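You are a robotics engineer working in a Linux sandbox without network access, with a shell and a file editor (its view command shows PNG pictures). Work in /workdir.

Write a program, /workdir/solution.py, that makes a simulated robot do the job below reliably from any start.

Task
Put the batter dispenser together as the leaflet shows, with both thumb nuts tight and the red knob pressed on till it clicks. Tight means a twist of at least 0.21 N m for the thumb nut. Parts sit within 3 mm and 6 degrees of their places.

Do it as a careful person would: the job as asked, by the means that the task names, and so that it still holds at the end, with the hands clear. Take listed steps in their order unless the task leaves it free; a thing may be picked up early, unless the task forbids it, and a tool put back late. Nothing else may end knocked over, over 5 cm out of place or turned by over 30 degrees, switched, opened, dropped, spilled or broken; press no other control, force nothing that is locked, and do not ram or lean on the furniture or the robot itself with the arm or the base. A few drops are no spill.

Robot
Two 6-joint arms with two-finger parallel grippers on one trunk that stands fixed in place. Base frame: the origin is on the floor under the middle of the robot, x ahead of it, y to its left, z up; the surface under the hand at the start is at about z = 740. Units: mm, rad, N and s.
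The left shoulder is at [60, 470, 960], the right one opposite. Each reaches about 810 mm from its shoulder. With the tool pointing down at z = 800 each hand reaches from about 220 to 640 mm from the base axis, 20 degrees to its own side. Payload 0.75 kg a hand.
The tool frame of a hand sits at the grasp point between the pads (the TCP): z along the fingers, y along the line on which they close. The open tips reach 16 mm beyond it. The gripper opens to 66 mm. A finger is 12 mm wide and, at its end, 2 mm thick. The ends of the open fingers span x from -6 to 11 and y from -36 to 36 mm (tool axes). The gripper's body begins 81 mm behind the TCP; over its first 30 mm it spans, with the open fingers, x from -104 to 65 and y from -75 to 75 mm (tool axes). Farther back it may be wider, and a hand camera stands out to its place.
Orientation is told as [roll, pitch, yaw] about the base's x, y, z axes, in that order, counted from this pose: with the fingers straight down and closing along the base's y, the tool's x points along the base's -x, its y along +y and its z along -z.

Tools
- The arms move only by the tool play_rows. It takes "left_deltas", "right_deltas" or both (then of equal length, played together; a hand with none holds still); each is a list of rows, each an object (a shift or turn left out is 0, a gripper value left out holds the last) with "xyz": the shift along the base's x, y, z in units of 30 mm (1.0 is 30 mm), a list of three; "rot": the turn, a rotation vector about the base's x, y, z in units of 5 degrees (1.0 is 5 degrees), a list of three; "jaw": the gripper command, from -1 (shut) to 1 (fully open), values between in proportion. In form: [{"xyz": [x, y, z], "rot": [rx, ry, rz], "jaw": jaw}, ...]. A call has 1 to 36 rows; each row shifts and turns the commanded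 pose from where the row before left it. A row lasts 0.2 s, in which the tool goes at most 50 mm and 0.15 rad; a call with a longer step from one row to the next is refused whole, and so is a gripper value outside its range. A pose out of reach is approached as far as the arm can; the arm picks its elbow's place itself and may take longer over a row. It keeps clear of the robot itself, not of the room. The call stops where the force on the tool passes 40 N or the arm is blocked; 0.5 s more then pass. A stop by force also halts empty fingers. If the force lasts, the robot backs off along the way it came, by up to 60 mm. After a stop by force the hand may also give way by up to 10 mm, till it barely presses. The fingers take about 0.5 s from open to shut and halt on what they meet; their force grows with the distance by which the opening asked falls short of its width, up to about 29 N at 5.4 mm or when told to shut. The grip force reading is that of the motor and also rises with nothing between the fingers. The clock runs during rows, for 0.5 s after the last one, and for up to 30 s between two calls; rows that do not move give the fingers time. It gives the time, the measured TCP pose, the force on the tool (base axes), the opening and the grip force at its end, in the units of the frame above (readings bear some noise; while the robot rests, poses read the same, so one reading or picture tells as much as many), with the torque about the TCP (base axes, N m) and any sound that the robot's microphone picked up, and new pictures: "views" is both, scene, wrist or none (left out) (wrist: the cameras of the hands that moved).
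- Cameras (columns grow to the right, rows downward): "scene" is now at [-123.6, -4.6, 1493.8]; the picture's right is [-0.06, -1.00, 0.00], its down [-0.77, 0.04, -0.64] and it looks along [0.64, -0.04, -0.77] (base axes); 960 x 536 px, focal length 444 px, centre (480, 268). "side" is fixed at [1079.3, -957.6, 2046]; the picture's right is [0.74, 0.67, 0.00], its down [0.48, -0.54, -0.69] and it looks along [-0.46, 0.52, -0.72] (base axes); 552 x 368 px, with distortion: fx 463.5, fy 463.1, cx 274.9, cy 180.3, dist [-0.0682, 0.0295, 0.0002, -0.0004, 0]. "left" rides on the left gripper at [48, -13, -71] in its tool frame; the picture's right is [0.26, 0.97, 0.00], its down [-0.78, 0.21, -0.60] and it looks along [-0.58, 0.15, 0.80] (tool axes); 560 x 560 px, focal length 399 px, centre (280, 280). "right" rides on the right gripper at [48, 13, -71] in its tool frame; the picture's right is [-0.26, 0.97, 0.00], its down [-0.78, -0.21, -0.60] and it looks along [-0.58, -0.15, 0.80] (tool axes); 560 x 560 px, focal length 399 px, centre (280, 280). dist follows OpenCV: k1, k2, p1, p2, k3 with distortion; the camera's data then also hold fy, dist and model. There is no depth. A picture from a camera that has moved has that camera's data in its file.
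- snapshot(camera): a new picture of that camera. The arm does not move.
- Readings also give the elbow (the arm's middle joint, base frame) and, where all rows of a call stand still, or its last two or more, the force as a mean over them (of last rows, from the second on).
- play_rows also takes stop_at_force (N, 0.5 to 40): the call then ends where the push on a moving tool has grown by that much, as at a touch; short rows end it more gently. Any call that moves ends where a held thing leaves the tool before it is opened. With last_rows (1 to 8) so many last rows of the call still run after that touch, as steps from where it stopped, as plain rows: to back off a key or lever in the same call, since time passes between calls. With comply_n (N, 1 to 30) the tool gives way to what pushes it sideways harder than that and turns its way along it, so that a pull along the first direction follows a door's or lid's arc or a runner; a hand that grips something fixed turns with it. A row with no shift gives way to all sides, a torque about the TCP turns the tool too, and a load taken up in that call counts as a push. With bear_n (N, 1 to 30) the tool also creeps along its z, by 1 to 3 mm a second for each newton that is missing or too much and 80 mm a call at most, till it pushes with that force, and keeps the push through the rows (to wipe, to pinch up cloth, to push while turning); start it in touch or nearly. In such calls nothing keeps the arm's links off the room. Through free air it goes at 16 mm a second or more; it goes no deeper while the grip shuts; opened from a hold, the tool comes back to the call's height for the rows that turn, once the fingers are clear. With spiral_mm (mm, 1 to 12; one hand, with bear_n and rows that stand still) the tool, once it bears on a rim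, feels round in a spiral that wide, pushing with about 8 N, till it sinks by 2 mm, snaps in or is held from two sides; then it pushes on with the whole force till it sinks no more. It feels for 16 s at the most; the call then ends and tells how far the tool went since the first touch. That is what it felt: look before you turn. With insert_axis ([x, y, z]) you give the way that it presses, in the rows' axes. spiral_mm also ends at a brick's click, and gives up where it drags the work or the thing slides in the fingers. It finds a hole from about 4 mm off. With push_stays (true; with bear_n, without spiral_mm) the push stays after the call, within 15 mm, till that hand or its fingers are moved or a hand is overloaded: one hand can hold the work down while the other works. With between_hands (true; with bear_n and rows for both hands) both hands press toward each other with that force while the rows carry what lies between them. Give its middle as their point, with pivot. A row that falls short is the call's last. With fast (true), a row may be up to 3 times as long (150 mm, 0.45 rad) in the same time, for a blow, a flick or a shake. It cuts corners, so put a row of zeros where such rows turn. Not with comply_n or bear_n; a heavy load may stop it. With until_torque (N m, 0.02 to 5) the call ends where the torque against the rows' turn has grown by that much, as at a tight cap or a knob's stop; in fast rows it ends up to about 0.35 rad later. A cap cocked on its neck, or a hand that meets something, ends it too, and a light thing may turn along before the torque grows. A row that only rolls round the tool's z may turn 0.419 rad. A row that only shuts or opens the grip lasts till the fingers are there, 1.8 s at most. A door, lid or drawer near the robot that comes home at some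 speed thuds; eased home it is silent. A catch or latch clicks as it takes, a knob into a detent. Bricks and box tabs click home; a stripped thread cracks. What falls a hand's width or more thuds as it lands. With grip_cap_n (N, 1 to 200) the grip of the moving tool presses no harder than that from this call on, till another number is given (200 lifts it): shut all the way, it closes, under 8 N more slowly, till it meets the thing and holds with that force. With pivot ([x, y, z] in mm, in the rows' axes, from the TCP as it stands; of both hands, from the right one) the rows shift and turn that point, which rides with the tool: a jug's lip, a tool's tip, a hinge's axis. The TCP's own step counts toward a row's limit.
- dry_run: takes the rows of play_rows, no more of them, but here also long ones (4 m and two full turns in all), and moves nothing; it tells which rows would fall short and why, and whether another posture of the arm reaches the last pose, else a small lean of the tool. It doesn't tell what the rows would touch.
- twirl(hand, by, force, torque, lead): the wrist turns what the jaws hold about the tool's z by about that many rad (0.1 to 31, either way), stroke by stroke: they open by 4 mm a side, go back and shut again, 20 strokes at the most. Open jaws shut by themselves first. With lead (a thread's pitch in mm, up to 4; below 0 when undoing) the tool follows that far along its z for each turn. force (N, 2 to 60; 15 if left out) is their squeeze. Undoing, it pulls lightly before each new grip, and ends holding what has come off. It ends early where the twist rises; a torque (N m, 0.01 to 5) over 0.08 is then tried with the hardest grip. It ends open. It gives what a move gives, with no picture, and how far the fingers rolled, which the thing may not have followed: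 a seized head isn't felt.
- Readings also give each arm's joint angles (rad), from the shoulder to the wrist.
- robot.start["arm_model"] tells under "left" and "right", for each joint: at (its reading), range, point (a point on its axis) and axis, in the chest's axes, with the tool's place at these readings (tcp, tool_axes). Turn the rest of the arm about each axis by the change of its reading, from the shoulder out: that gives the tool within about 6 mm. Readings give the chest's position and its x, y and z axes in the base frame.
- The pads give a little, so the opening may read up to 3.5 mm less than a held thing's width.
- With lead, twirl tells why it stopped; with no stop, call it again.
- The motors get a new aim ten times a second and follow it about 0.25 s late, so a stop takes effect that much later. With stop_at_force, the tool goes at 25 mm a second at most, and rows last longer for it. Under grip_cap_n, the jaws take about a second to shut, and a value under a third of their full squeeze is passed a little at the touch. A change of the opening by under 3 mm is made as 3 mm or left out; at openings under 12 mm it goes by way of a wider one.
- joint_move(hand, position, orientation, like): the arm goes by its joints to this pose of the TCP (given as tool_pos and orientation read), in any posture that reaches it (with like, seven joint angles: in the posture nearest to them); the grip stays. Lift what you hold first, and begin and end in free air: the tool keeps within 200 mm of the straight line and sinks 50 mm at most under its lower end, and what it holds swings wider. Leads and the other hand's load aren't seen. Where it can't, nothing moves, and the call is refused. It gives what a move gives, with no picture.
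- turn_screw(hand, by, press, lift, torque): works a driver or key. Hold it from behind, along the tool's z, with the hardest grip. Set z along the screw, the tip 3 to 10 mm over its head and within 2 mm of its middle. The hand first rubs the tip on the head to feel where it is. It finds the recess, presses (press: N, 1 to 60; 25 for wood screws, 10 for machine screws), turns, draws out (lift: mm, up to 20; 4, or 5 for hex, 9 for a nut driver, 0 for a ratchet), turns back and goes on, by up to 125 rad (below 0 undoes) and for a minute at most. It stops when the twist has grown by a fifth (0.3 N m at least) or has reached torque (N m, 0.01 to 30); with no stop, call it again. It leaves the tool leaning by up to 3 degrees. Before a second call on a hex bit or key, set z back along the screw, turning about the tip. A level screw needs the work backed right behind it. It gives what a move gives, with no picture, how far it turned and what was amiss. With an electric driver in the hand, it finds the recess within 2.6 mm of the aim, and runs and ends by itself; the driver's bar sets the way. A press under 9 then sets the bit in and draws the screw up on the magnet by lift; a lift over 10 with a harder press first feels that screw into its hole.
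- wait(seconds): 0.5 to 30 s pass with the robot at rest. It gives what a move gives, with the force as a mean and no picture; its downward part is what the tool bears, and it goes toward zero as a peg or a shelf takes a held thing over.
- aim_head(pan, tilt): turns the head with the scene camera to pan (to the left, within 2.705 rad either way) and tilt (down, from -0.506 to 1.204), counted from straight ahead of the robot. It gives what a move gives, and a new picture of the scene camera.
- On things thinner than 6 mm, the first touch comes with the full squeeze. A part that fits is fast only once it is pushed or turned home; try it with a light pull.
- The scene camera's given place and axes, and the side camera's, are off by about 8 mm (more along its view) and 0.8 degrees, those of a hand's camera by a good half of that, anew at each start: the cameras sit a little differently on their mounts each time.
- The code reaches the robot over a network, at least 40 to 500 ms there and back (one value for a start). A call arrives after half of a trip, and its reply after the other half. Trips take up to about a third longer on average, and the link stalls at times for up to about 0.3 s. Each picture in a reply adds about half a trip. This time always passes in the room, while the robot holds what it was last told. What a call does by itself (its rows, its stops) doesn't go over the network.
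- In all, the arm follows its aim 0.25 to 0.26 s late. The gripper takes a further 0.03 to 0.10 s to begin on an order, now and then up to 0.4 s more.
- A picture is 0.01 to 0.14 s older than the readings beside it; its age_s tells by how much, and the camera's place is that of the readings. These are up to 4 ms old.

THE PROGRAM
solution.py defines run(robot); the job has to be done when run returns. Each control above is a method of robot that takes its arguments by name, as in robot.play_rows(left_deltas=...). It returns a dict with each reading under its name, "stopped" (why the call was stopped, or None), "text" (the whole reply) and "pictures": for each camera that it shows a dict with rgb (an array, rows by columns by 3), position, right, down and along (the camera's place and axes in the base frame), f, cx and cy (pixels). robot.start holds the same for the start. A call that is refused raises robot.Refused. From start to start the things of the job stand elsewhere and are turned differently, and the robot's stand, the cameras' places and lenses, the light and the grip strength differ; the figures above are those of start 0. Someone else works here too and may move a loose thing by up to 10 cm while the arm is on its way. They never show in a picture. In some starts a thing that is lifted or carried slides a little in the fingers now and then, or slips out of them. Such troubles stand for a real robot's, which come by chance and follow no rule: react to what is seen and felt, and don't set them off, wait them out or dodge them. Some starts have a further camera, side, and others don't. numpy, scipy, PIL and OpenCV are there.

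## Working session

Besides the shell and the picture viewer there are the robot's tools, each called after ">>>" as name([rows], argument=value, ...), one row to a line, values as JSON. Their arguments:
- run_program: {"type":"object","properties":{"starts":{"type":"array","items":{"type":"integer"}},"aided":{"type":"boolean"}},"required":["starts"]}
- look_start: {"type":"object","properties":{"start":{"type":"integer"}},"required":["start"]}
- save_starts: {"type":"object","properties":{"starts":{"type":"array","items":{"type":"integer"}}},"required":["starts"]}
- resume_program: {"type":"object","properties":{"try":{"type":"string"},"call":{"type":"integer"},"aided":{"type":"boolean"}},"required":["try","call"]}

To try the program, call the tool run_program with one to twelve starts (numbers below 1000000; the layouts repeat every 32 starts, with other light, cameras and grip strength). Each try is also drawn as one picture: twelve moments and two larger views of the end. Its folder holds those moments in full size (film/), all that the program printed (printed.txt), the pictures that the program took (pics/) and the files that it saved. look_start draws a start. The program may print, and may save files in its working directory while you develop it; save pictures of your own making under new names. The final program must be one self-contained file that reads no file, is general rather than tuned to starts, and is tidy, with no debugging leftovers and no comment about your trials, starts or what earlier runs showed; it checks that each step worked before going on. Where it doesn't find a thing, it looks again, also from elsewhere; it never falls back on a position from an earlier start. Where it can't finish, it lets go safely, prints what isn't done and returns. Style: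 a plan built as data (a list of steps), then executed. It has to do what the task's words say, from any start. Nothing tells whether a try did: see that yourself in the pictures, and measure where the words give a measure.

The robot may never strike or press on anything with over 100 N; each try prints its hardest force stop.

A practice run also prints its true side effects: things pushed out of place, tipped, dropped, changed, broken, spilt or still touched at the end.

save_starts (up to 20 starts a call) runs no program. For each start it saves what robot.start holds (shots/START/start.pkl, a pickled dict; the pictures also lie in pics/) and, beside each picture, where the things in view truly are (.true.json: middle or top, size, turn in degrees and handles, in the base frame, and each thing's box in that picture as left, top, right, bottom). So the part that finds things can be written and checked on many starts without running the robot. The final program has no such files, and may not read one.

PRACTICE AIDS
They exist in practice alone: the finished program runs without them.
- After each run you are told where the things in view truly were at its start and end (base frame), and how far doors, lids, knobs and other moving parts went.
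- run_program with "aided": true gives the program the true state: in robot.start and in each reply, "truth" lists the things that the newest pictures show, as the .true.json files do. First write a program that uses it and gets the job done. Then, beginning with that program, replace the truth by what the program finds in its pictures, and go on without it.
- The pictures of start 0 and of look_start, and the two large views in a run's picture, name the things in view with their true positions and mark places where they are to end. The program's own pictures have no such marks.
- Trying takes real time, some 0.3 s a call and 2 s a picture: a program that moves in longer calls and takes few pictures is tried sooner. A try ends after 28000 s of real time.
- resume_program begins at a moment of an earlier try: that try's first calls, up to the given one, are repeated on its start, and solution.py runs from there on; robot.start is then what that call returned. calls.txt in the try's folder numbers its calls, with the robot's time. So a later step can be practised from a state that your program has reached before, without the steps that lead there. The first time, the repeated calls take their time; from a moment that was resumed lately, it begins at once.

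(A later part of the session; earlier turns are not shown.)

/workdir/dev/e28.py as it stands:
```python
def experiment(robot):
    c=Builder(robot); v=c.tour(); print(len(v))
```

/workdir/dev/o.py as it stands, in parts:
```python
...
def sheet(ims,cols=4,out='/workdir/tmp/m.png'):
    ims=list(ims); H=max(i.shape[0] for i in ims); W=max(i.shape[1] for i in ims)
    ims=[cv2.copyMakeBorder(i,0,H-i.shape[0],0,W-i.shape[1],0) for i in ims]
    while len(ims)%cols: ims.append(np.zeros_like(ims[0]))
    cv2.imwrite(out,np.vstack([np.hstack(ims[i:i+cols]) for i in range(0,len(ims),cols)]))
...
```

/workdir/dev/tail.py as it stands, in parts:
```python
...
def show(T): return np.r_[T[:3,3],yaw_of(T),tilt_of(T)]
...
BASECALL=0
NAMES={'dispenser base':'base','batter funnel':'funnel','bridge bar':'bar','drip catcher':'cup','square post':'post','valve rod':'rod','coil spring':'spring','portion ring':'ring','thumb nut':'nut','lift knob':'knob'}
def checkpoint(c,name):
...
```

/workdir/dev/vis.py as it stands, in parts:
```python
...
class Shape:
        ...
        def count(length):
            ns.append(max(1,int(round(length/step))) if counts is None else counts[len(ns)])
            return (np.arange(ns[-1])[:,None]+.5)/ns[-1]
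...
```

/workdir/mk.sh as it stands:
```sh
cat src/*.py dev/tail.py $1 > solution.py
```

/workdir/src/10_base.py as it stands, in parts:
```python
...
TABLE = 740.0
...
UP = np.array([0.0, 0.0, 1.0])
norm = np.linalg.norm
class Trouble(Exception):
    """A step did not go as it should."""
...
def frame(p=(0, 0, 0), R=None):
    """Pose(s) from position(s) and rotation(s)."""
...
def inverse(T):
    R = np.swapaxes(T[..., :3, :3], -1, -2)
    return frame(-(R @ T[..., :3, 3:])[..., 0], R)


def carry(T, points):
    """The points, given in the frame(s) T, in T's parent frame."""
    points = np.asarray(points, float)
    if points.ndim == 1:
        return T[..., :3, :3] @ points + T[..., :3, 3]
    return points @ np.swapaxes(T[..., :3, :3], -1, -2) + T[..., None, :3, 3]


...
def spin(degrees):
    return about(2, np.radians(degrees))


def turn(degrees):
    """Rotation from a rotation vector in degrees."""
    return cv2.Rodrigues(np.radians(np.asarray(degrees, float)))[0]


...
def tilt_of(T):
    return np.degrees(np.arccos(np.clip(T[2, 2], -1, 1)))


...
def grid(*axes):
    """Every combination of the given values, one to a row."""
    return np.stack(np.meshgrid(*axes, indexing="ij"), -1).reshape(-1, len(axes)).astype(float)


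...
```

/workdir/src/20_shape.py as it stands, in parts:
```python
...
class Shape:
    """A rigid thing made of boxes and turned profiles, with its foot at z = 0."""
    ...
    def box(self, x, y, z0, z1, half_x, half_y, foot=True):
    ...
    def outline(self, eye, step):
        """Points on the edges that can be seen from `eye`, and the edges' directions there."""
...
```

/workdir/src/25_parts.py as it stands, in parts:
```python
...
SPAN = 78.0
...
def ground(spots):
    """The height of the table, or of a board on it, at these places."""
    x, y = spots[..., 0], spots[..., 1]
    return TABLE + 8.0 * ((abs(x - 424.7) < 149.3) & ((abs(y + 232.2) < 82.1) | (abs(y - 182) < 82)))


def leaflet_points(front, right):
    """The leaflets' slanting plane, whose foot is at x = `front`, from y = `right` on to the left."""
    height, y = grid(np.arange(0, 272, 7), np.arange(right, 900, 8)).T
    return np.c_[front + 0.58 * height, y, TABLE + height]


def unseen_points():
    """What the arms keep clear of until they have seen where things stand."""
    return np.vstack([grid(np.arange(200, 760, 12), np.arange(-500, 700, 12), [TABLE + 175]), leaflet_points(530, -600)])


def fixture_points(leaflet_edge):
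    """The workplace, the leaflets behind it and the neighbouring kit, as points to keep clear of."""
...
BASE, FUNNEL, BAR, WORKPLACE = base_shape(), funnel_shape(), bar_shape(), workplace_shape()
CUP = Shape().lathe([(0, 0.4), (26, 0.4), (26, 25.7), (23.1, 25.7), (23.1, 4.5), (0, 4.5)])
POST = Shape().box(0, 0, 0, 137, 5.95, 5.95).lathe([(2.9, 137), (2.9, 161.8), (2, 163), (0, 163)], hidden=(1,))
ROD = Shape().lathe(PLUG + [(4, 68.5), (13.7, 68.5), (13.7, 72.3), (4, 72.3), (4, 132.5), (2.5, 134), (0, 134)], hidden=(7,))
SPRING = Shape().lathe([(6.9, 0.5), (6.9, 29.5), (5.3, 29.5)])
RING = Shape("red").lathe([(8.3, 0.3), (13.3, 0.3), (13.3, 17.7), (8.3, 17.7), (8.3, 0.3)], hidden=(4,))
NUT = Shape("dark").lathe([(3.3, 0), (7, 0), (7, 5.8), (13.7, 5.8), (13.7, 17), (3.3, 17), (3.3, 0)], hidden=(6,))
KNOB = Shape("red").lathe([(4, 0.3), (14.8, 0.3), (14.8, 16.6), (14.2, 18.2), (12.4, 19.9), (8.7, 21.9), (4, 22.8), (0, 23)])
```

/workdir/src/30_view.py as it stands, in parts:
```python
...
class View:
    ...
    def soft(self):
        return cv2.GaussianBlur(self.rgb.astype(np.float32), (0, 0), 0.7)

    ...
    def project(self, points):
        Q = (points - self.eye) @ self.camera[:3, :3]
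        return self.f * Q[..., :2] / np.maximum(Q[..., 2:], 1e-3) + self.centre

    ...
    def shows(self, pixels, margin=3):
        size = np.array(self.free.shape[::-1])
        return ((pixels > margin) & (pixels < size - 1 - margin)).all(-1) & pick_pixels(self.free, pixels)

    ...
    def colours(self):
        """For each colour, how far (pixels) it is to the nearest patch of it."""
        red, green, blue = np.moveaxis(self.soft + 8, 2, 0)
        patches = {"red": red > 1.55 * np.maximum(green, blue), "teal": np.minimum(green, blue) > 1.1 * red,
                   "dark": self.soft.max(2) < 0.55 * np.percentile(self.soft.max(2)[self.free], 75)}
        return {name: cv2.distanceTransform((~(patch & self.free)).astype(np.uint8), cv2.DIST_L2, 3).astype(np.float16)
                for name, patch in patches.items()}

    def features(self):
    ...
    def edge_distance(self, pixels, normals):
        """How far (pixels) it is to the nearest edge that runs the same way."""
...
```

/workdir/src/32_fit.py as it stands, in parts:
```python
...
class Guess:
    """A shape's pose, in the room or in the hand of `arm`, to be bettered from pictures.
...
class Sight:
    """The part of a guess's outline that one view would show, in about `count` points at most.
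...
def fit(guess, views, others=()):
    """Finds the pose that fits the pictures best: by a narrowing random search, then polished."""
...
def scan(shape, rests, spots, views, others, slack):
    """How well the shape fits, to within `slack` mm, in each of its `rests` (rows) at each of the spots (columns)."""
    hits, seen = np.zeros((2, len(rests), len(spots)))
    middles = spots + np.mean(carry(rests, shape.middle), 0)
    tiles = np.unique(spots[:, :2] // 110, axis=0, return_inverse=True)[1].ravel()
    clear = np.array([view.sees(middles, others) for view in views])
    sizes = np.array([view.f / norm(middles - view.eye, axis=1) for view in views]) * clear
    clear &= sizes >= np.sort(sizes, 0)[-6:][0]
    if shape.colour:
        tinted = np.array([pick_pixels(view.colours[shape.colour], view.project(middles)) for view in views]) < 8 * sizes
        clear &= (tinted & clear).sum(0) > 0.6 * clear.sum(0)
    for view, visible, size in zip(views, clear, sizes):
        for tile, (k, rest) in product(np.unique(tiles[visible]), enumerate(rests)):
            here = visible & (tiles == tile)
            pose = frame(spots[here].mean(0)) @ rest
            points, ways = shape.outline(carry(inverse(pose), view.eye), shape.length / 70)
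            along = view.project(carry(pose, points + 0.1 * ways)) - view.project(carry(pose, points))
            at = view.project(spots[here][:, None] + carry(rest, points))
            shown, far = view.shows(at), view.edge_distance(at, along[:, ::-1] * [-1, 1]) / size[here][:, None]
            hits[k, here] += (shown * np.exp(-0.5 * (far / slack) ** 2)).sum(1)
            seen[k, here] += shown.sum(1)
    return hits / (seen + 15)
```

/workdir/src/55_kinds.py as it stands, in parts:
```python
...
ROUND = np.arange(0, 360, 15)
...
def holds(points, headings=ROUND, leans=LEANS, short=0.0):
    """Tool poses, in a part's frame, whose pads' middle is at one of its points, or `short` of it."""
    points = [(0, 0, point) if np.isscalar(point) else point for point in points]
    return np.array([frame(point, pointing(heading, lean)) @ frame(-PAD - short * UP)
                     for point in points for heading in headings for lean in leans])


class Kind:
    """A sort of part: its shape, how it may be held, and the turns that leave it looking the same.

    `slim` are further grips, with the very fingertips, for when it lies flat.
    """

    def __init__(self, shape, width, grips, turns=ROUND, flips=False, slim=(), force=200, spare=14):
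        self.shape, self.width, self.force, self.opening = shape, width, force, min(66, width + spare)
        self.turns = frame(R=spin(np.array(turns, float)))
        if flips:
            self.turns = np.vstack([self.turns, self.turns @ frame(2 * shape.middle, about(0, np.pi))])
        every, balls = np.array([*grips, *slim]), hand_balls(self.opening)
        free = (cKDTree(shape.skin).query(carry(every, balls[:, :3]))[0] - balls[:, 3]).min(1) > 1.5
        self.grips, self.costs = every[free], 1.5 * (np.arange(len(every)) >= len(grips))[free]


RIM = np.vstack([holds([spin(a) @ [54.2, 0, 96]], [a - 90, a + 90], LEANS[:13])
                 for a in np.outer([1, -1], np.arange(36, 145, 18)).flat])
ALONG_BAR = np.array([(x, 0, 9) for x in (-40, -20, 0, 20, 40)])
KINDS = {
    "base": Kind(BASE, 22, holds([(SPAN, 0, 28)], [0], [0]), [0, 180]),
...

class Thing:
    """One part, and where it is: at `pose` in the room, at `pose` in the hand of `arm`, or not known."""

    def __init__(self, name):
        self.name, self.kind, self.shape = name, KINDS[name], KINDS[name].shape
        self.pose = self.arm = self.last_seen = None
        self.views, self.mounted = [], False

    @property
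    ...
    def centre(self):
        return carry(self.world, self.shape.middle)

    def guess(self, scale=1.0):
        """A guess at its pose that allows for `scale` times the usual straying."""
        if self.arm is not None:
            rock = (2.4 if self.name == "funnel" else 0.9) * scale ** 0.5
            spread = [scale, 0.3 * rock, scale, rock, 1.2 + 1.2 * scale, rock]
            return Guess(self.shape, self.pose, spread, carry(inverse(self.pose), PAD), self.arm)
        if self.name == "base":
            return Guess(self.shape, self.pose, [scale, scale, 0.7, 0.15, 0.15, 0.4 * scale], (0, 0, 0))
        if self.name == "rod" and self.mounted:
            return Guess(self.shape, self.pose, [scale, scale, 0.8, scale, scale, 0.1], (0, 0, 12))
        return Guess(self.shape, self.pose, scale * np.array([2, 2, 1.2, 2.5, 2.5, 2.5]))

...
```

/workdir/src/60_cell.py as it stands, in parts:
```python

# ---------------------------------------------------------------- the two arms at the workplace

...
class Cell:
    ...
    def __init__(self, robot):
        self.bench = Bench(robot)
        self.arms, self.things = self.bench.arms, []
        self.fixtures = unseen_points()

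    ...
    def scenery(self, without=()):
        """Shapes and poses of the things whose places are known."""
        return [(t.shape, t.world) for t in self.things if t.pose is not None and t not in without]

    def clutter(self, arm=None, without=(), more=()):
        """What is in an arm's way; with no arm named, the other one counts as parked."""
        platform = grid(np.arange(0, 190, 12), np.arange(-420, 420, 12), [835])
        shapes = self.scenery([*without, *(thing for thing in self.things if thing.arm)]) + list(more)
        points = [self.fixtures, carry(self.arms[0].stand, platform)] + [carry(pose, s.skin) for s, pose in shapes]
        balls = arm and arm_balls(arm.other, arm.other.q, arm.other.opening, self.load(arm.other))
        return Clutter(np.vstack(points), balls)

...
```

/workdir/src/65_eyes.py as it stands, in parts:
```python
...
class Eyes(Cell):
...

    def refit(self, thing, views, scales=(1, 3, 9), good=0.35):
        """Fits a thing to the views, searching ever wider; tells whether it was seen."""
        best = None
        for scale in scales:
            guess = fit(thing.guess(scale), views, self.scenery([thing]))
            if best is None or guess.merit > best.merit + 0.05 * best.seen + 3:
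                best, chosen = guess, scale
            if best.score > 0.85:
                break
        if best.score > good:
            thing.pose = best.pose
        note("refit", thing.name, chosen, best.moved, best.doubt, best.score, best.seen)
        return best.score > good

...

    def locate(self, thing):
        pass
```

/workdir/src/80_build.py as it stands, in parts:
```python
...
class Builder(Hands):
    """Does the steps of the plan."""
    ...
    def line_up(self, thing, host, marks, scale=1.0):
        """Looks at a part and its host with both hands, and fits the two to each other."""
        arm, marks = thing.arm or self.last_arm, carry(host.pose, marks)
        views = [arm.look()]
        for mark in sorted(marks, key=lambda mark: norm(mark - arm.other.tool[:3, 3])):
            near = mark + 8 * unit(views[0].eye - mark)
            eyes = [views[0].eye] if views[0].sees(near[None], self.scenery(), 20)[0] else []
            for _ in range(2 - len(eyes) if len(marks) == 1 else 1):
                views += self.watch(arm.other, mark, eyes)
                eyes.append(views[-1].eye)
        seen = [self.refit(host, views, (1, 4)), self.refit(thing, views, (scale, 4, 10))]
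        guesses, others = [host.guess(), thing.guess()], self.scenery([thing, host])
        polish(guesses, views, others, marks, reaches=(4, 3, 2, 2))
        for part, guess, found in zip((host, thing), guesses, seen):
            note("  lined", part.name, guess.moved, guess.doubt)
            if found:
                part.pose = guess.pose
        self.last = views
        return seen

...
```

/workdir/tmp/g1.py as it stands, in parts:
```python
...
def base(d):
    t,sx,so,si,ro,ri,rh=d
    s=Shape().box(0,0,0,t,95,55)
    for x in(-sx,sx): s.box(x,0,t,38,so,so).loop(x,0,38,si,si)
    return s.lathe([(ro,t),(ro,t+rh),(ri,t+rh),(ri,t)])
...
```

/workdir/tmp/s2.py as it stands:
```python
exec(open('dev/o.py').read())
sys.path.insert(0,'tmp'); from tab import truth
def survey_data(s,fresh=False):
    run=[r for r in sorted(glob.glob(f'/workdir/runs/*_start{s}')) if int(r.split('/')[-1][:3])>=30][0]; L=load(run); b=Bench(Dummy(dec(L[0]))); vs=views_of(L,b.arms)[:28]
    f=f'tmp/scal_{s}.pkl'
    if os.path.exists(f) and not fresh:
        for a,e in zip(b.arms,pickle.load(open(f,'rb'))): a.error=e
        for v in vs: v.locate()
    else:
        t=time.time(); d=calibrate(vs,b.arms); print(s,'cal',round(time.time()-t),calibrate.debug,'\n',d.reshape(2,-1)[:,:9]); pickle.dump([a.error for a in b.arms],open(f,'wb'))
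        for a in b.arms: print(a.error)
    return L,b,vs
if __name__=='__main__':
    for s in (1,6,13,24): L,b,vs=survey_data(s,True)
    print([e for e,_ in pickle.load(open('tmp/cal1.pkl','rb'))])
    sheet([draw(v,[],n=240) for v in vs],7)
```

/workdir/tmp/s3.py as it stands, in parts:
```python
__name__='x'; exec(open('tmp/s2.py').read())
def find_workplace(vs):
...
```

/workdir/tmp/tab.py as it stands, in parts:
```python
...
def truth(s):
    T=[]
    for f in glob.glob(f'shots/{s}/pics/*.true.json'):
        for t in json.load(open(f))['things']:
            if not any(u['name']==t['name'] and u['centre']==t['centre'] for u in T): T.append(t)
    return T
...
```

View /workdir/tmp/m.png

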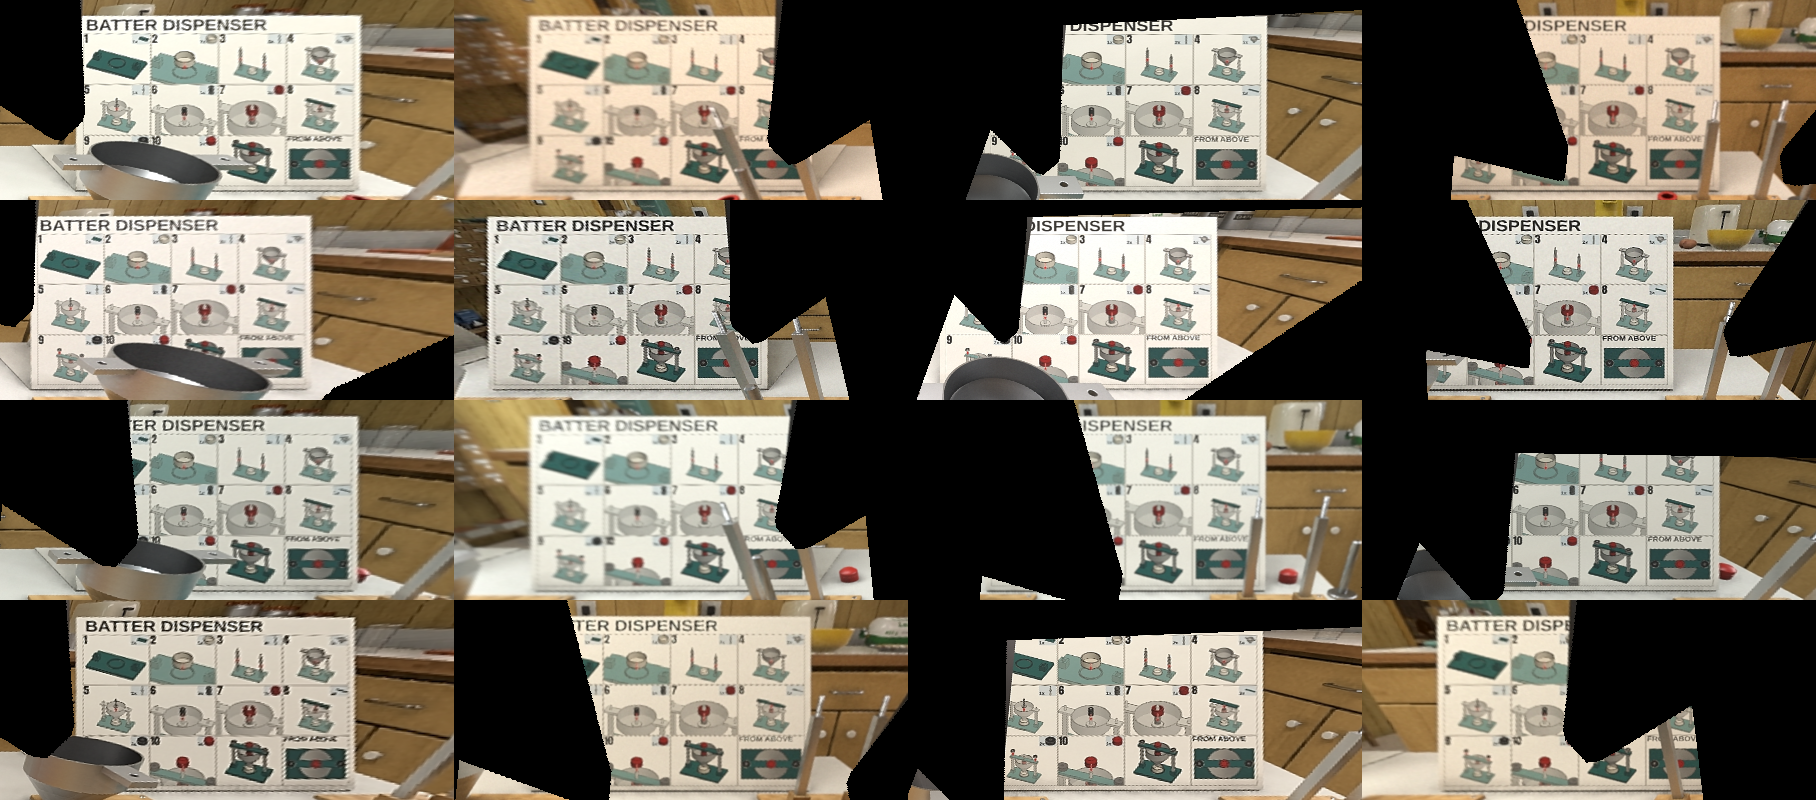

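```bash
cd /workdir; python3 - <<'E'
def sub(f,a,b,n=1):
    s=open(f).read(); assert s.count(a)>=1,(f,a); open(f,'w').write(s.replace(a,b) if n==0 else s.replace(a,b,n))
open('src/32_fit.py','a').write('''

def sweep(shape, pose, shifts, views):
    """Of the shifts of a large shape from `pose`, the one that fits the pictures best, as a pose."""
    points, ways = shape.outline(carry(inverse(pose), [0, 0, 3000]), 14)
    hits, seen = np.zeros((2, len(shifts)))
    for view in views:
        at = view.project(shifts[:, None] + carry(pose, points))
        along = view.project(shifts[:, None] + carry(pose, points + 0.1 * ways)) - at
        shown = view.shows(at)
        hits += (shown * np.exp(-0.5 * (view.edge_distance(at, along[..., ::-1] * [-1, 1]) / 4) ** 2)).sum(1)
        seen += shown.sum(1)
    return frame(shifts[(hits / (seen + 15)).argmax()]) @ pose


def best_views(views, guess, others, count):
    """The few views that show the most of a guess, and the largest."""
    sizes = [len(Sight(view, guess, 60, others).points) / norm(view.eye - guess.pose[:3, 3]) ** 1.5 for view in views]
    return [views[i] for i in np.argsort(sizes)[::-1][:count] if sizes[i] > 0]
''')
sub('src/25_parts.py','''    height, y = grid(np.arange(0, 272, 7), np.arange(right, 900, 8)).T
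    return np.c_[front + 0.58 * height, y, TABLE + height]
''','''    height, y = grid(np.arange(0, 272, 7), np.arange(right, 900, 8)).T
    prop = grid(np.arange(0, 160, 7), [right], np.arange(0, 272, 7))
    return np.vstack([np.c_[0.58 * height, y, height], prop[prop[:, 0] > 0.58 * prop[:, 2]]]) + [front, 0, TABLE]
''')
sub('src/25_parts.py','''CUP = Shape()''','''LEAFLET, LEAFLET_POSE = Shape().box(153, 0, -3, 0, 153, 210, foot=False), frame([591.5, 0, TABLE], turn([0, -59.9, 0]))
CUP = Shape()''')
sub('src/55_kinds.py','''class Kind:
    """A sort of part: its shape, how it may be held, and the turns that leave it looking the same.

    `slim` are further grips, with the very fingertips, for when it lies flat.
    """

    def __init__(self, shape, width, grips, turns=ROUND, flips=False, slim=(), force=200, spare=14):
        self.shape, self.width, self.force, self.opening = shape, width, force, min(66, width + spare)
''','''def rests(shape, ways):
    """Poses of a shape that lies on a level top, its middle over the origin.

    Each way is a roll about its x axis, and the step and the span of its headings.
    """
    turns = np.array([spin(heading) @ turn([roll, 0, 0]) for roll, step, span in ways for heading in range(0, span, step)])
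    places = -turns @ shape.middle
    places[:, 2] = -(turns[:, 2] @ shape.skin.T).min(1)
    return frame(places, turns)


class Kind:
    """A sort of part: its shape, how it may be held, and the turns that leave it looking the same.

    `slim` are further grips, with the very fingertips, for when it lies flat. It
    mostly lies in the `usual` ways (see rests), and after a fall in the `fallen` ones.
    """

    def __init__(self, shape, width, grips, usual, fallen, turns=ROUND, flips=False, slim=(), force=200, spare=14):
        self.shape, self.width, self.force, self.opening = shape, width, force, min(66, width + spare)
        self.usual, self.fallen = rests(shape, usual), rests(shape, usual + fallen)
''')
s=open('src/55_kinds.py').read(); i=s.index('KINDS = {'); j=s.index('class Thing')
open('src/55_kinds.py','w').write(s[:i]+'''UPRIGHT, UPENDED, ON_SIDE = (0, 1, 1), (180, 1, 1), (90, 15, 360)
KINDS = {
    "base": Kind(BASE, 22, holds([(SPAN, 0, 28)], [0], [0]), [(0, 4, 180)], [], [0, 180]),
    "funnel": Kind(FUNNEL, 3, RIM, [(0, 8, 180)], [(180, 8, 180), (57, 10, 360)], [0, 180], spare=22),
    "bar": Kind(BAR, 26, holds(ALONG_BAR, [0, 180]), [(0, 4, 180), (28, 4, 360)], [(90, 4, 180)], [0, 180], flips=True,
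                slim=holds(ALONG_BAR + 3 * UP, [0, 180])),
    "post": Kind(POST, 12, holds([75, 95, 115], ROUND[::6]), [(0, 30, 90)], [(90, 5, 360)], ROUND[::6],
                 slim=holds([75, 95], ROUND[::6], short=6)),
    "rod": Kind(ROD, 8, holds([108, 122]), [UPRIGHT], [(87, 6, 360)]),
    "cup": Kind(CUP, 52, holds([16]), [UPRIGHT], [UPENDED, ON_SIDE], force=14),
    "knob": Kind(KNOB, 30, holds([12]), [UPRIGHT, UPENDED, ON_SIDE], [], slim=holds([12], short=4)),
    "ring": Kind(RING, 27, holds([12]), [UPRIGHT, (90, 15, 180)], [], flips=True, slim=holds([10], short=4)),
    "nut": Kind(NUT, 27, holds([12]), [UPRIGHT, UPENDED, ON_SIDE], [], slim=holds([12], short=4)),
    "spring": Kind(SPRING, 15, holds([20]), [UPRIGHT, (90, 15, 180)], [], flips=True, slim=holds([17], short=5), force=14),
}
KIT = [["base"], ["funnel", "bar"], ["post", "post", "rod", "cup"], ["knob", "ring", "nut", "nut"], ["spring"]]


def loose_guess(shape, pose, shift, tilt):
    """A guess for a thing lying about: good to `shift` mm, and to turns that move its ends by `tilt` mm."""
    offsets = (shape.corners - shape.middle) @ pose[:3, :3].T
    levers = np.sqrt((offsets ** 2).sum(1, keepdims=True) - offsets ** 2).max(0)
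    return Guess(shape, pose, np.r_[shift, shift, 0.7 * shift, np.degrees(tilt / np.maximum(levers, 18))])


'''+s[j:])
sub('src/55_kinds.py','return Guess(self.shape, self.pose, scale * np.array([2, 2, 1.2, 2.5, 2.5, 2.5]))','return loose_guess(self.shape, self.pose, 2 * scale, scale)')
sub('src/60_cell.py','self.fixtures = unseen_points()','self.fixtures, self.backdrop = unseen_points(), []')
sub('src/60_cell.py','''    def clutter(self''','''    def screens(self, *without):
        """What may stand between a camera and the things left out."""
        return self.scenery(without) + self.backdrop

    def clutter(self''')
s=open('src/65_eyes.py').read()
s=s.replace('self.scenery([thing])','self.screens(thing)').replace('''    def locate(self, thing):
        pass
''','')
s=s.replace('''    def refit(self''','''    def survey(self, views):
        """Calibrates the arms by the views, and finds the workplace, whose frame is used from then on."""
        doubt = calibrate(views, self.arms)
        pose = sweep(WORKPLACE, np.eye(4), grid(np.arange(-100, 160, 6), np.arange(-200, 220, 6), [0]), views)
        workplace = fit(Guess(WORKPLACE, pose, [5, 5, 3, 0.5, 0.5, 1]), views)
        note("workplace", workplace.pose[:3, 3], workplace.score, doubt.reshape(2, -1)[:, 6:9].max())
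        if workplace.score < 0.5:
            raise Trouble("the workplace is not to be seen")
        for arm in self.arms:
            arm.stand = inverse(workplace.pose) @ arm.stand
        for view in views:
            view.locate()
        leaflet = sweep(LEAFLET, LEAFLET_POSE, grid([0], np.arange(-140, 120, 2), [0]), views)
        self.fixtures, self.backdrop = fixture_points(leaflet[1, 3] - 214), [(LEAFLET, leaflet)]
        note("leaflet", leaflet[1, 3])

    def table_spots(self):
        """Where a loose thing's middle may be: on the table, the boards, the rack or the base."""
        spots = grid(np.arange(228, 670, 4), np.arange(-376, 344, 4))
        spots = spots[(spots[:, 0] < 590) | (spots[:, 1] < self.backdrop[0][1][1, 3] - 210)]
        rack = spots[(abs(spots - [310, -25]) < [34, 44]).all(1)]
        spots = np.c_[spots, ground(spots)]
        for thing in self.things:
            if thing.name == "base" and thing.pose is not None:
                spots[(abs(carry(inverse(thing.pose), spots)[:, :2]) < [94, 54]).all(1), 2] += 14
        return np.vstack([spots, np.insert(rack, 2, TABLE + 10, 1)])

    def overlaps(self, guess):
        """Whether a guess is where a known thing is."""
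        points = carry(guess.pose, guess.shape.corners)
        return any((cKDTree(carry(pose, shape.skin)).query(points)[0] < 4.5).mean() > 0.4 for shape, pose in self.scenery())

    def find(self, things, views, spots, fallen=False):
        """Seeks the things at the spots, and gives a pose to each that the views show."""
        others, guesses = self.screens(), []
        for kind in dict.fromkeys(thing.kind for thing in things):
            shape, rests = kind.shape, kind.fallen if fallen else kind.usual
            scores = scan(shape, rests, spots, views, others, 2 + shape.radius / 60)
            for _ in range(6):
                rest, spot = np.unravel_index(scores.argmax(), scores.shape)
                if scores[rest, spot] < 0.35:
                    break
                guess = loose_guess(shape, frame(spots[spot]) @ rests[rest], 2.5, 3.5)
                near = best_views(views, guess, others, 5)
                guesses.append((fit(guess, near, others), near))
                note("   maybe", [t.name for t in things if t.kind is kind][0], scores[rest, spot], guess.score, guess.seen, show(guess.pose @ guess.pivot))
                alike = abs(rests[:, 2, 2] - rests[rest, 2, 2]) < 0.01
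                close = norm(spots - spots[spot], axis=1) < 20
                scores[np.ix_(alike, close)] = 0
                scores[:, close] *= 0.9
                if guess.score > 0.7:
                    scores[:, close] = 0
        for guess, near in sorted(guesses, key=lambda pair: -pair[0].score):
            thing = next((thing for thing in things if thing.pose is None and thing.shape is guess.shape), None)
            if thing and guess.score > 0.5 and not self.overlaps(guess):
                thing.pose, thing.views = guess.pose, near
                note("found", thing.name, guess.score, show(guess.pose @ guess.pivot))

    def refit(self''')
open('src/65_eyes.py','w').write(s)
sub('src/80_build.py','self.scenery([thing, host])','self.screens(thing, host)')
E
cat > tmp/s4.py <<'E'
__name__='x'; exec(open('tmp/s2.py').read())
N={'dispenser base':'base','batter funnel':'funnel','bridge bar':'bar','drip catcher':'cup','square post':'post','valve rod':'rod','coil spring':'spring','portion ring':'ring','thumb nut':'nut','lift knob':'knob'}
VERB='-v' in sys.argv; MAYBE=[]
def note(*w):
    if w[0]=='   maybe': MAYBE.append(w[1:])
    if VERB or w[0] in('workplace',): print(*[np.round(x,2) if isinstance(x,(float,np.floating)) else x for x in w])
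_cal=calibrate
for s in [int(a) for a in sys.argv[1:] if a!='-v']:
    calibrate=_cal; L,b,vs=survey_data(s); MAYBE.clear()
    c=Builder.__new__(Builder); c.bench=b; c.arms=b.arms; c.things=[]; calibrate=lambda v,a:np.zeros(36)
    t=time.time(); c.survey(vs); tt=[time.time()-t]
    for group in KIT:
        t=time.time(); new=[Thing(n) for n in group]; c.things+=new; c.find(new,vs,c.table_spots()); tt.append(time.time()-t)
    T=[t for t in truth(s) if t['name'] in N]; rod=[t for t in T if t['name']=='valve rod'][0]['centre']; d=np.array([rod[0]-435,rod[1]+270,0]); out=[]
    for th in c.things:
        tr=[t for t in T if N[t['name']]==th.name]; ms=[m for m in MAYBE if m[0]==th.name]
        false=max([m[2] for m in ms if all(norm(m[4][:3]+d-t['centre'])>12 for t in tr)]+[0]); 
        if th.pose is None: out.append(f'{th.name}:MISSING'); continue
        if not tr: out.append(f'{th.name}:?{th.centre.round()}'); continue
        t=min(tr,key=lambda t:norm(th.centre+d-t['centre'])); e=norm(th.centre+d-t['centre']); tl=tilt_of(th.pose); tl=min(tl,180-tl) if th.name in('ring','spring','bar') else tl
        sc=min(ms,key=lambda m:norm(m[4][:3]-th.centre))[2]
        out.append(f"{th.name} {sc*100:.0f}/{false*100:.0f}"+(f' E{e:.1f}' if e>1.8 else '')+(f" T{tl:.0f}v{t['tilt']}" if abs(tl-t['tilt'])>4 else ''))
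    print(s,f'{sum(tt):.0f}s',*out,sep=' | '); 
    if VERB: print(np.round(tt,1))
E
sed -i 's/^        t=time.time(); d=calibrate(vs,b.arms); print(s,.cal.*; pickle.dump/        d=calibrate(vs,b.arms); pickle.dump/; /^        for a in b.arms: print(a.error)/d' tmp/s2.py; python3 tmp/s4.py -v 1; python3 tmp/s4.py 6 13 24
```

```text
workplace [11.32  3.85  0.32] 0.69 0.0
leaflet -26.0
   maybe base 0.89 0.81 1462 [423.04 -19.97 758.27  92.46   0.05]
   maybe base 0.39 0.39 1478 [422.74  -9.91 758.    92.41   0.06]
   maybe base 0.37 0.54 1385 [423.68 -25.39 757.96  92.1    0.42]
found base 0.81 [423.04 -19.97 758.27  92.46   0.05]
   maybe funnel 0.85 0.79 1124 [505.38 185.17 800.84  89.61   0.09]
   maybe funnel 0.47 0.17 1096 [ 543.47 -152.13  800.14   72.24    4.28]
   maybe funnel 0.45 0.2 1031 [573.29 105.96 800.34   7.     2.16]
   maybe funnel 0.44 0.11 716 [255.48 -58.77 792.37 127.58   1.7 ]
   maybe funnel 0.43 0.19 1128 [520.56 186.84 800.11 100.87   1.25]
   maybe funnel 0.42 0.14 908 [421.25  58.07 805.86 119.93   1.64]
   maybe bar 0.91 0.87 1282 [311.4  -27.67 752.79  88.29   0.5 ]
   maybe bar 0.56 0.64 1288 [311.99  -8.7  752.67  88.05   1.14]
   maybe bar 0.54 0.65 1284 [311.05 -47.44 751.82 -91.81   0.54]
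   maybe bar 0.52 0.47 1326 [314.23  48.72 750.45 -92.03   1.47]
   maybe bar 0.5 0.44 989 [ 388.34 -104.52  748.56 -177.54    7.07]
   maybe bar 0.49 0.58 1336 [312.44  10.74 753.03  87.77   2.05]
found bar 0.87 [311.4  -27.67 752.79  88.29   0.5 ]
found funnel 0.79 [505.38 185.17 800.84  89.61   0.09]
   maybe post 0.8 0.68 1516 [ 529.95 -195.08  829.1     0.41    0.26]
   maybe post 0.75 0.69 1392 [ 529.86 -270.23  829.28    0.55    0.2 ]
   maybe post 0.56 0.34 1460 [ 427.25 -268.95  828.99    3.54    0.77]
   maybe post 0.53 0.33 1535 [ 532.14 -210.04  829.29    6.68    0.94]
   maybe post 0.51 0.4 1532 [ 527.43 -181.3   829.99   20.34    0.54]
   maybe post 0.49 0.29 1516 [ 536.84 -243.73  829.77   -3.13    2.28]
   maybe rod 0.8 0.78 1088 [ 434.86 -270.01  815.46    0.      0.2 ]
   maybe rod 0.55 0.25 1031 [ 532.43 -198.08  814.67    0.      0.25]
   maybe rod 0.51 0.28 1014 [ 525.98 -268.12  815.45   -0.      0.15]
   maybe rod 0.4 0.21 1021 [ 529.9  -176.47  814.43    0.      4.14]
   maybe rod 0.38 0.22 1052 [ 531.87 -210.21  815.1    -0.01    1.36]
   maybe rod 0.38 0.18 1129 [588.15  33.04 807.09   0.01   0.5 ]
   maybe cup 0.65 0.83 1375 [308.99 282.98 757.93   0.01  11.57]
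   maybe cup 0.45 0.5 1141 [415.65 -19.34 766.34  -1.31  24.07]
found cup 0.83 [308.99 282.98 757.93   0.01  11.57]
found rod 0.78 [ 434.86 -270.01  815.46    0.      0.2 ]
found post 0.69 [ 529.86 -270.23  829.28    0.55    0.2 ]
found post 0.68 [ 529.95 -195.08  829.1     0.41    0.26]
   maybe knob 0.69 0.79 486 [ 254.37 -176.66  751.92   -0.      0.67]
   maybe knob 0.57 0.52 514 [ 538.94 -152.77  760.06    0.08   10.65]
   maybe knob 0.49 0.5 707 [ 537.55 -153.19  755.88   -0.31  172.48]
   maybe knob 0.47 0.43 504 [ 525.89 -195.87  761.88   -5.34   85.47]
   maybe knob 0.42 0.43 705 [ 539.   -149.83  760.14  104.99   82.56]
   maybe knob 0.4 0.35 451 [ 425.85 -272.08  762.61 -104.69   90.45]
   maybe ring 0.81 0.82 1172 [ 539.89 -151.26  756.6    -0.02    1.18]
   maybe ring 0.6 0.51 1292 [ 255.35 -175.48  748.78    0.06    4.15]
   maybe ring 0.5 0.55 1096 [ 526.56 -195.43  760.52   91.     88.75]
   maybe ring 0.46 0.43 1212 [ 254.06 -175.58  751.89   59.46  111.67]
   maybe ring 0.42 0.35 1150 [ 561.06 -149.42  751.47   92.03   91.38]
   maybe ring 0.37 0.3 1090 [ 241.58 -173.04  753.45   89.75   84.24]
   maybe nut 0.75 0.91 890 [334.25 147.9  755.47   0.     2.22]
   maybe nut 0.67 0.62 515 [504.91 185.66 756.44   0.19 173.39]
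   maybe nut 0.65 0.63 1238 [ 540.21 -150.97  757.49   -0.37  171.5 ]
   maybe nut 0.65 0.83 896 [254.36 -56.88 747.8    0.     1.12]
   maybe nut 0.58 0.66 948 [ 539.64 -151.2   756.12   -0.04    4.11]
   maybe nut 0.56 0.57 475 [504.74 183.6  755.82  -0.24   7.82]
found nut 0.91 [334.25 147.9  755.47   0.     2.22]
found nut 0.83 [254.36 -56.88 747.8    0.     1.12]
found ring 0.82 [ 539.89 -151.26  756.6    -0.02    1.18]
found knob 0.79 [ 254.37 -176.66  751.92   -0.      0.67]
   maybe spring 0.79 0.72 1775 [ 455.49 -226.59  761.84    0.01    1.67]
   maybe spring 0.59 0.42 918 [505.93 188.53 760.4    0.07   3.97]
   maybe spring 0.57 0.49 1180 [ 539.39 -152.44  752.51   -0.42   13.24]
   maybe spring 0.53 0.48 1188 [ 529.35 -195.45  753.25   19.04   85.26]
   maybe spring 0.51 0.43 427 [251.09 -58.39 747.82  99.54  91.33]
   maybe spring 0.51 0.42 711 [331.59 147.68 753.96 130.91 110.77]
found spring 0.72 [ 455.49 -226.59  761.84    0.01    1.67]
1 | 101s | base 81/0 | funnel 79/20 | bar 87/65 | post 69/40 | post 68/40 | rod 78/28 | cup 83/50 | knob 79/52 | ring 82/55 | nut 91/66 | nut 83/66 | spring 72/49
[ 4.9  9.9 48.9 11.7 16.1  9.4]
workplace [-46.4  -46.43   0.67] 0.75 0.0
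6 | 95s | base 84/34 | funnel 71/28 | bar 93/72 | post 72/31 | post 72/31 | rod 81/30 | cup 77/58 | knob 76/57 E5.3 T162v18 | ring 87/55 | nut 75/68 | nut 70/68 | spring 66/50
workplace [51.02  2.21 -0.44] 0.76 0.0
13 | 113s | base 81/26 | funnel 78/22 | bar 87/66 | post 62/43 | post 59/43 | rod 78/31 | cup 90/34 | knob 83/53 E2.4 | ring 80/67 | nut 91/65 | nut 89/65 | spring 67/54
workplace [107.74 -98.62  -0.36] 0.76 0.0
24 | 103s | base 81/37 | funnel 78/27 | bar 88/67 | post 70/45 | post 66/45 | rod 80/34 | cup 85/39 E2.5 | knob 92/57 E1.9 | ring 87/56 | nut 86/63 | nut 70/63 E2.5 | spring 76/60/workdir/src/30_view.py:87: RuntimeWarning: overflow encountered in cast
  return {name: cv2.distanceTransform((~(patch & self.free)).astype(np.uint8), cv2.DIST_L2, 3).astype(np.float16)
/workdir/src/30_view.py:87: RuntimeWarning: overflow encountered in cast
  return {name: cv2.distanceTransform((~(patch & self.free)).astype(np.uint8), cv2.DIST_L2, 3).astype(np.float16)
```

```bash
cd /workdir; python3 tmp/s4.py -v 6 2>/dev/null | grep -e knob -e '^\['; cat > tmp/q1.py <<'E'
__name__='x'; exec(open('tmp/s2.py').read())
ims=[]
for s in (1,6,13,24):
    L,b,vs=survey_data(s)
    for k in (4,8,18,22,23):
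        v=vs[k]; im=v.rgb[:,:,::-1].copy()
        for n,c in (('red',(255,0,255)),('teal',(0,255,0)),('dark',(255,0,0))):
            m=v.colours[n]==0; im[m]=im[m]//2+np.array(c)//2
        ims.append(cv2.resize(im[::-1,::-1],(300,300),interpolation=cv2.INTER_AREA))
sheet(ims,5)
E
python3 tmp/q1.py 2>/dev/null
```

```text
   maybe knob 0.64 0.63 537 [ 390.98 -326.15  754.75 -149.92   68.03]
   maybe knob 0.58 0.57 513 [ 352.03 -226.2   760.09    0.53   13.45]
   maybe knob 0.57 0.76 767 [ 392.29 -327.59  750.94    0.01  162.04]
   maybe knob 0.5 0.53 782 [ 351.58 -225.24  755.69    0.52  166.4 ]
   maybe knob 0.4 0.49 541 [ 353.53 -224.95  758.57 -162.54   82.83]
   maybe knob 0.37 0.32 725 [ 414.95 -331.06  754.31   88.55   87.17]
found knob 0.76 [ 392.29 -327.59  750.94    0.01  162.04]
6 | 103s | base 84/34 | funnel 71/28 | bar 93/72 | post 72/31 | post 72/31 | rod 81/30 | cup 77/58 | knob 76/57 E5.3 T162v18 | ring 87/55 | nut 75/68 | nut 70/68 | spring 66/50
[ 5.1 11.8 49.7 10.7 15.4  9.9]
```

View /workdir/tmp/m.png

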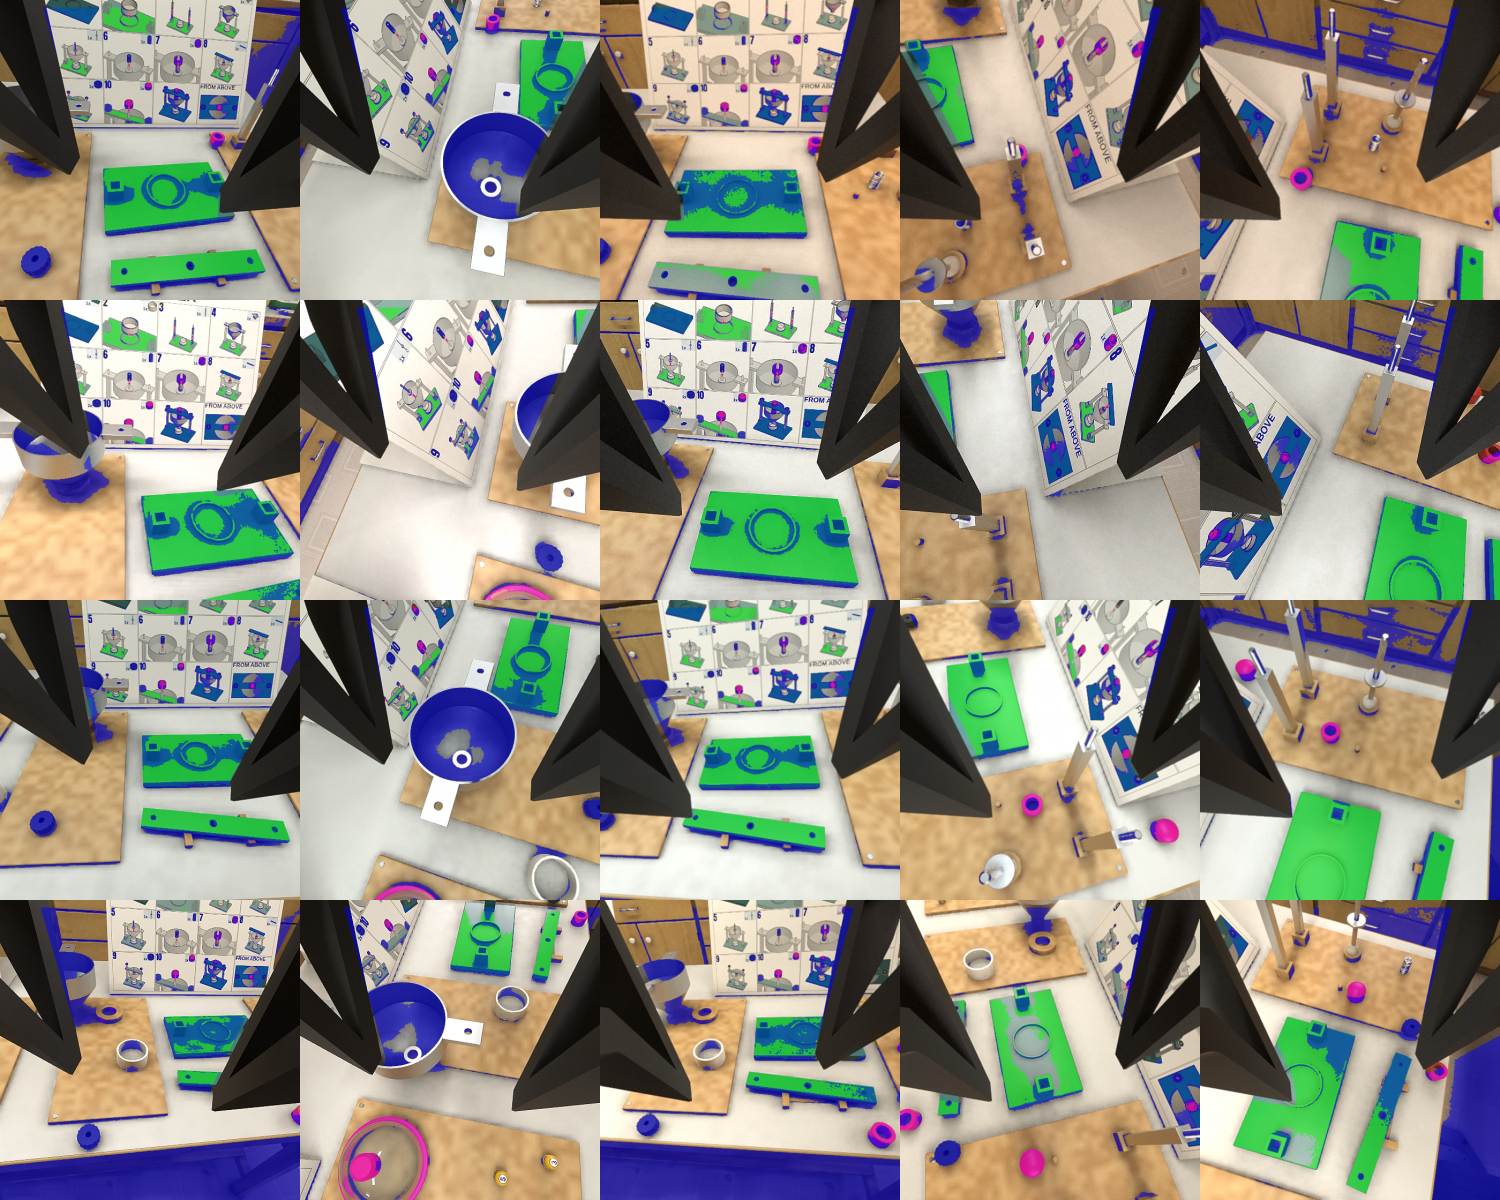

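```bash
cd /workdir; python3 - <<'E'
def sub(f,a,b,n=1):
    s=open(f).read(); assert s.count(a)>=1,(f,a); open(f,'w').write(s.replace(a,b) if n==0 else s.replace(a,b,n))
sub('src/30_view.py','''        patches = {"red": red > 1.55 * np.maximum(green, blue), "teal": np.minimum(green, blue) > 1.1 * red,
                   "dark": self.soft.max(2) < 0.55 * np.percentile(self.soft.max(2)[self.free], 75)}
        return {name: cv2.distanceTransform((~(patch & self.free)).astype(np.uint8), cv2.DIST_L2, 3).astype(np.float16)
                for name, patch in patches.items()}
''','''        dim = red < 0.6 * np.percentile(red[self.free], 75)
        patches = {"red": red > 1.55 * np.maximum(green, blue), "teal": np.minimum(green, blue) > 1.1 * red,
                   "dark": dim & (red < 1.5 * blue) & (green < 1.25 * red)}
        patches = {name: ndimage.binary_erosion(patch & self.free) for name, patch in patches.items()}
        return {name: np.minimum(cv2.distanceTransform((~patch).astype(np.uint8), cv2.DIST_L2, 3), 255).astype(np.uint8)
                for name, patch in patches.items()}
''')
sub('src/32_fit.py','< 8 * sizes','< 9 * sizes')
s=open('src/65_eyes.py').read(); i=s.index('    def table_spots'); j=s.index('    def refit(self')
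open('src/65_eyes.py','w').write(s[:i]+'''    def table_spots(self, fallen):
        """Where a loose thing's middle may be: on the table, a board or the rack, and after a fall on the base."""
        spots = grid(np.arange(228, 670, 4), np.arange(-376, 344, 4))
        spots = spots[(spots[:, 0] < 590) | (spots[:, 1] < self.backdrop[0][1][1, 3] - 210)]
        rack = spots[(abs(spots - [310, -25]) < [34, 44]).all(1)]
        spots = np.vstack([np.c_[spots, ground(spots)], np.insert(rack, 2, TABLE + 10, 1)])
        for base in (thing for thing in self.things if thing.name == "base" and thing.pose is not None):
            on_base = (abs(carry(inverse(base.pose), spots)[:, :2]) < [94, 54]).all(1)
            spots[on_base, 2] = TABLE + 14
            spots = spots[~on_base | fallen]
        return spots

    def overlaps(self, guess):
        """Whether a guess is where a known thing is."""
        points = carry(guess.pose, guess.shape.corners)
        return any((cKDTree(carry(pose, shape.skin)).query(points)[0] < 4.5).mean() > 0.4 for shape, pose in self.scenery())

    def candidates(self, kind, views, spots, fallen):
        """Fitted guesses, each with its views, at the few spots where a kind of part seems to lie."""
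        shape, rests, others = kind.shape, kind.fallen if fallen else kind.usual, self.screens()
        spots = spots[(spots[:, :2] % (8 if shape.radius > 90 else 4) == 0).all(1)]
        scores, ways = scan(shape, rests, spots, views, others, 2 + shape.radius / 50), rests[:, 2, 2].round(2)
        for way in np.unique(ways):
            best = scores[ways == way].max(0)
            for _ in range(4):
                spot = best.argmax()
                if best[spot] < max(0.35, 0.68 * scores.max()):
                    break
                best[norm(spots - spots[spot], axis=1) < 20] = 0
                guess = loose_guess(shape, frame(spots[spot]) @ rests[ways == way][scores[ways == way, spot].argmax()], 2.5, 3.5)
                near = best_views(views, guess, others, 5)
                yield fit(guess, near, others), near
                note("   maybe", [n for n in KINDS if KINDS[n] is kind][0], scores[ways == way, spot].max(), guess.score, guess.seen, show(guess.pose @ guess.pivot))

    def find(self, things, views, spots, fallen=False):
        """Seeks the things at the spots, and gives a pose to each that the views show."""
        found = [pair for kind in dict.fromkeys(t.kind for t in things) for pair in self.candidates(kind, views, spots, fallen)]
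        for guess, near in sorted(found, key=lambda pair: -pair[0].score - 0.03 * pair[0].pose[2, 2]):
            thing = next((thing for thing in things if thing.pose is None and thing.shape is guess.shape), None)
            if thing and guess.score > 0.5 and not self.overlaps(guess):
                thing.pose, thing.views = guess.pose, near
                note("found", thing.name, guess.score, show(guess.pose @ guess.pivot))

'''+s[j:])
sub('tmp/s4.py','c.table_spots()','c.table_spots(False)')
E
python3 tmp/s4.py -v 6 | grep -e knob -e '^\[' ; python3 tmp/s4.py 1 13 24 | grep -v ^work; sh mk.sh dev/e28.py
```

```text
   maybe knob 0.64 0.76 767 [ 392.29 -327.59  750.94    0.01  162.04]
   maybe knob 0.56 0.53 782 [ 351.58 -225.24  755.69    0.52  166.4 ]
   maybe knob 0.66 0.63 537 [ 390.98 -326.15  754.75 -149.92   68.03]
   maybe knob 0.51 0.49 541 [ 353.53 -224.95  758.57 -162.54   82.83]
   maybe knob 0.6 0.88 506 [ 392.32 -329.33  756.02   -0.15   15.88]
   maybe knob 0.59 0.57 513 [ 352.03 -226.2   760.09    0.53   13.45]
found knob 0.88 [ 392.32 -329.33  756.02   -0.15   15.88]
6 | 70s | base 86/0 | funnel 71/0 | bar 93/0 | post 72/31 | post 72/31 | rod 81/27 | cup 77/0 | knob 88/57 | ring 87/55 | nut 75/68 | nut 70/68 | spring 66/50
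[ 5.6  6.6 26.   8.3 12.4 11.2]
1 | 71s | base 82/0 | funnel 79/0 | bar 87/65 | post 69/32 | post 68/32 | rod 78/25 | cup 83/0 | knob 79/52 | ring 82/51 | nut 91/62 | nut 83/62 | spring 72/42
13 | 75s | base 81/0 | funnel 78/0 | bar 87/0 | post 62/34 | post 59/34 | rod 78/0 | cup 90/0 | knob 83/53 E2.4 | ring 80/67 | nut 91/58 | nut 89/58 | spring 67/54
24 | 68s | base 81/0 | funnel 78/0 | bar 88/0 | post 70/45 | post 66/45 | rod 80/0 | cup 85/0 E2.5 | knob 92/57 E1.9 | ring 87/56 | nut 86/63 | nut 70/63 E2.5 | spring 76/0
```

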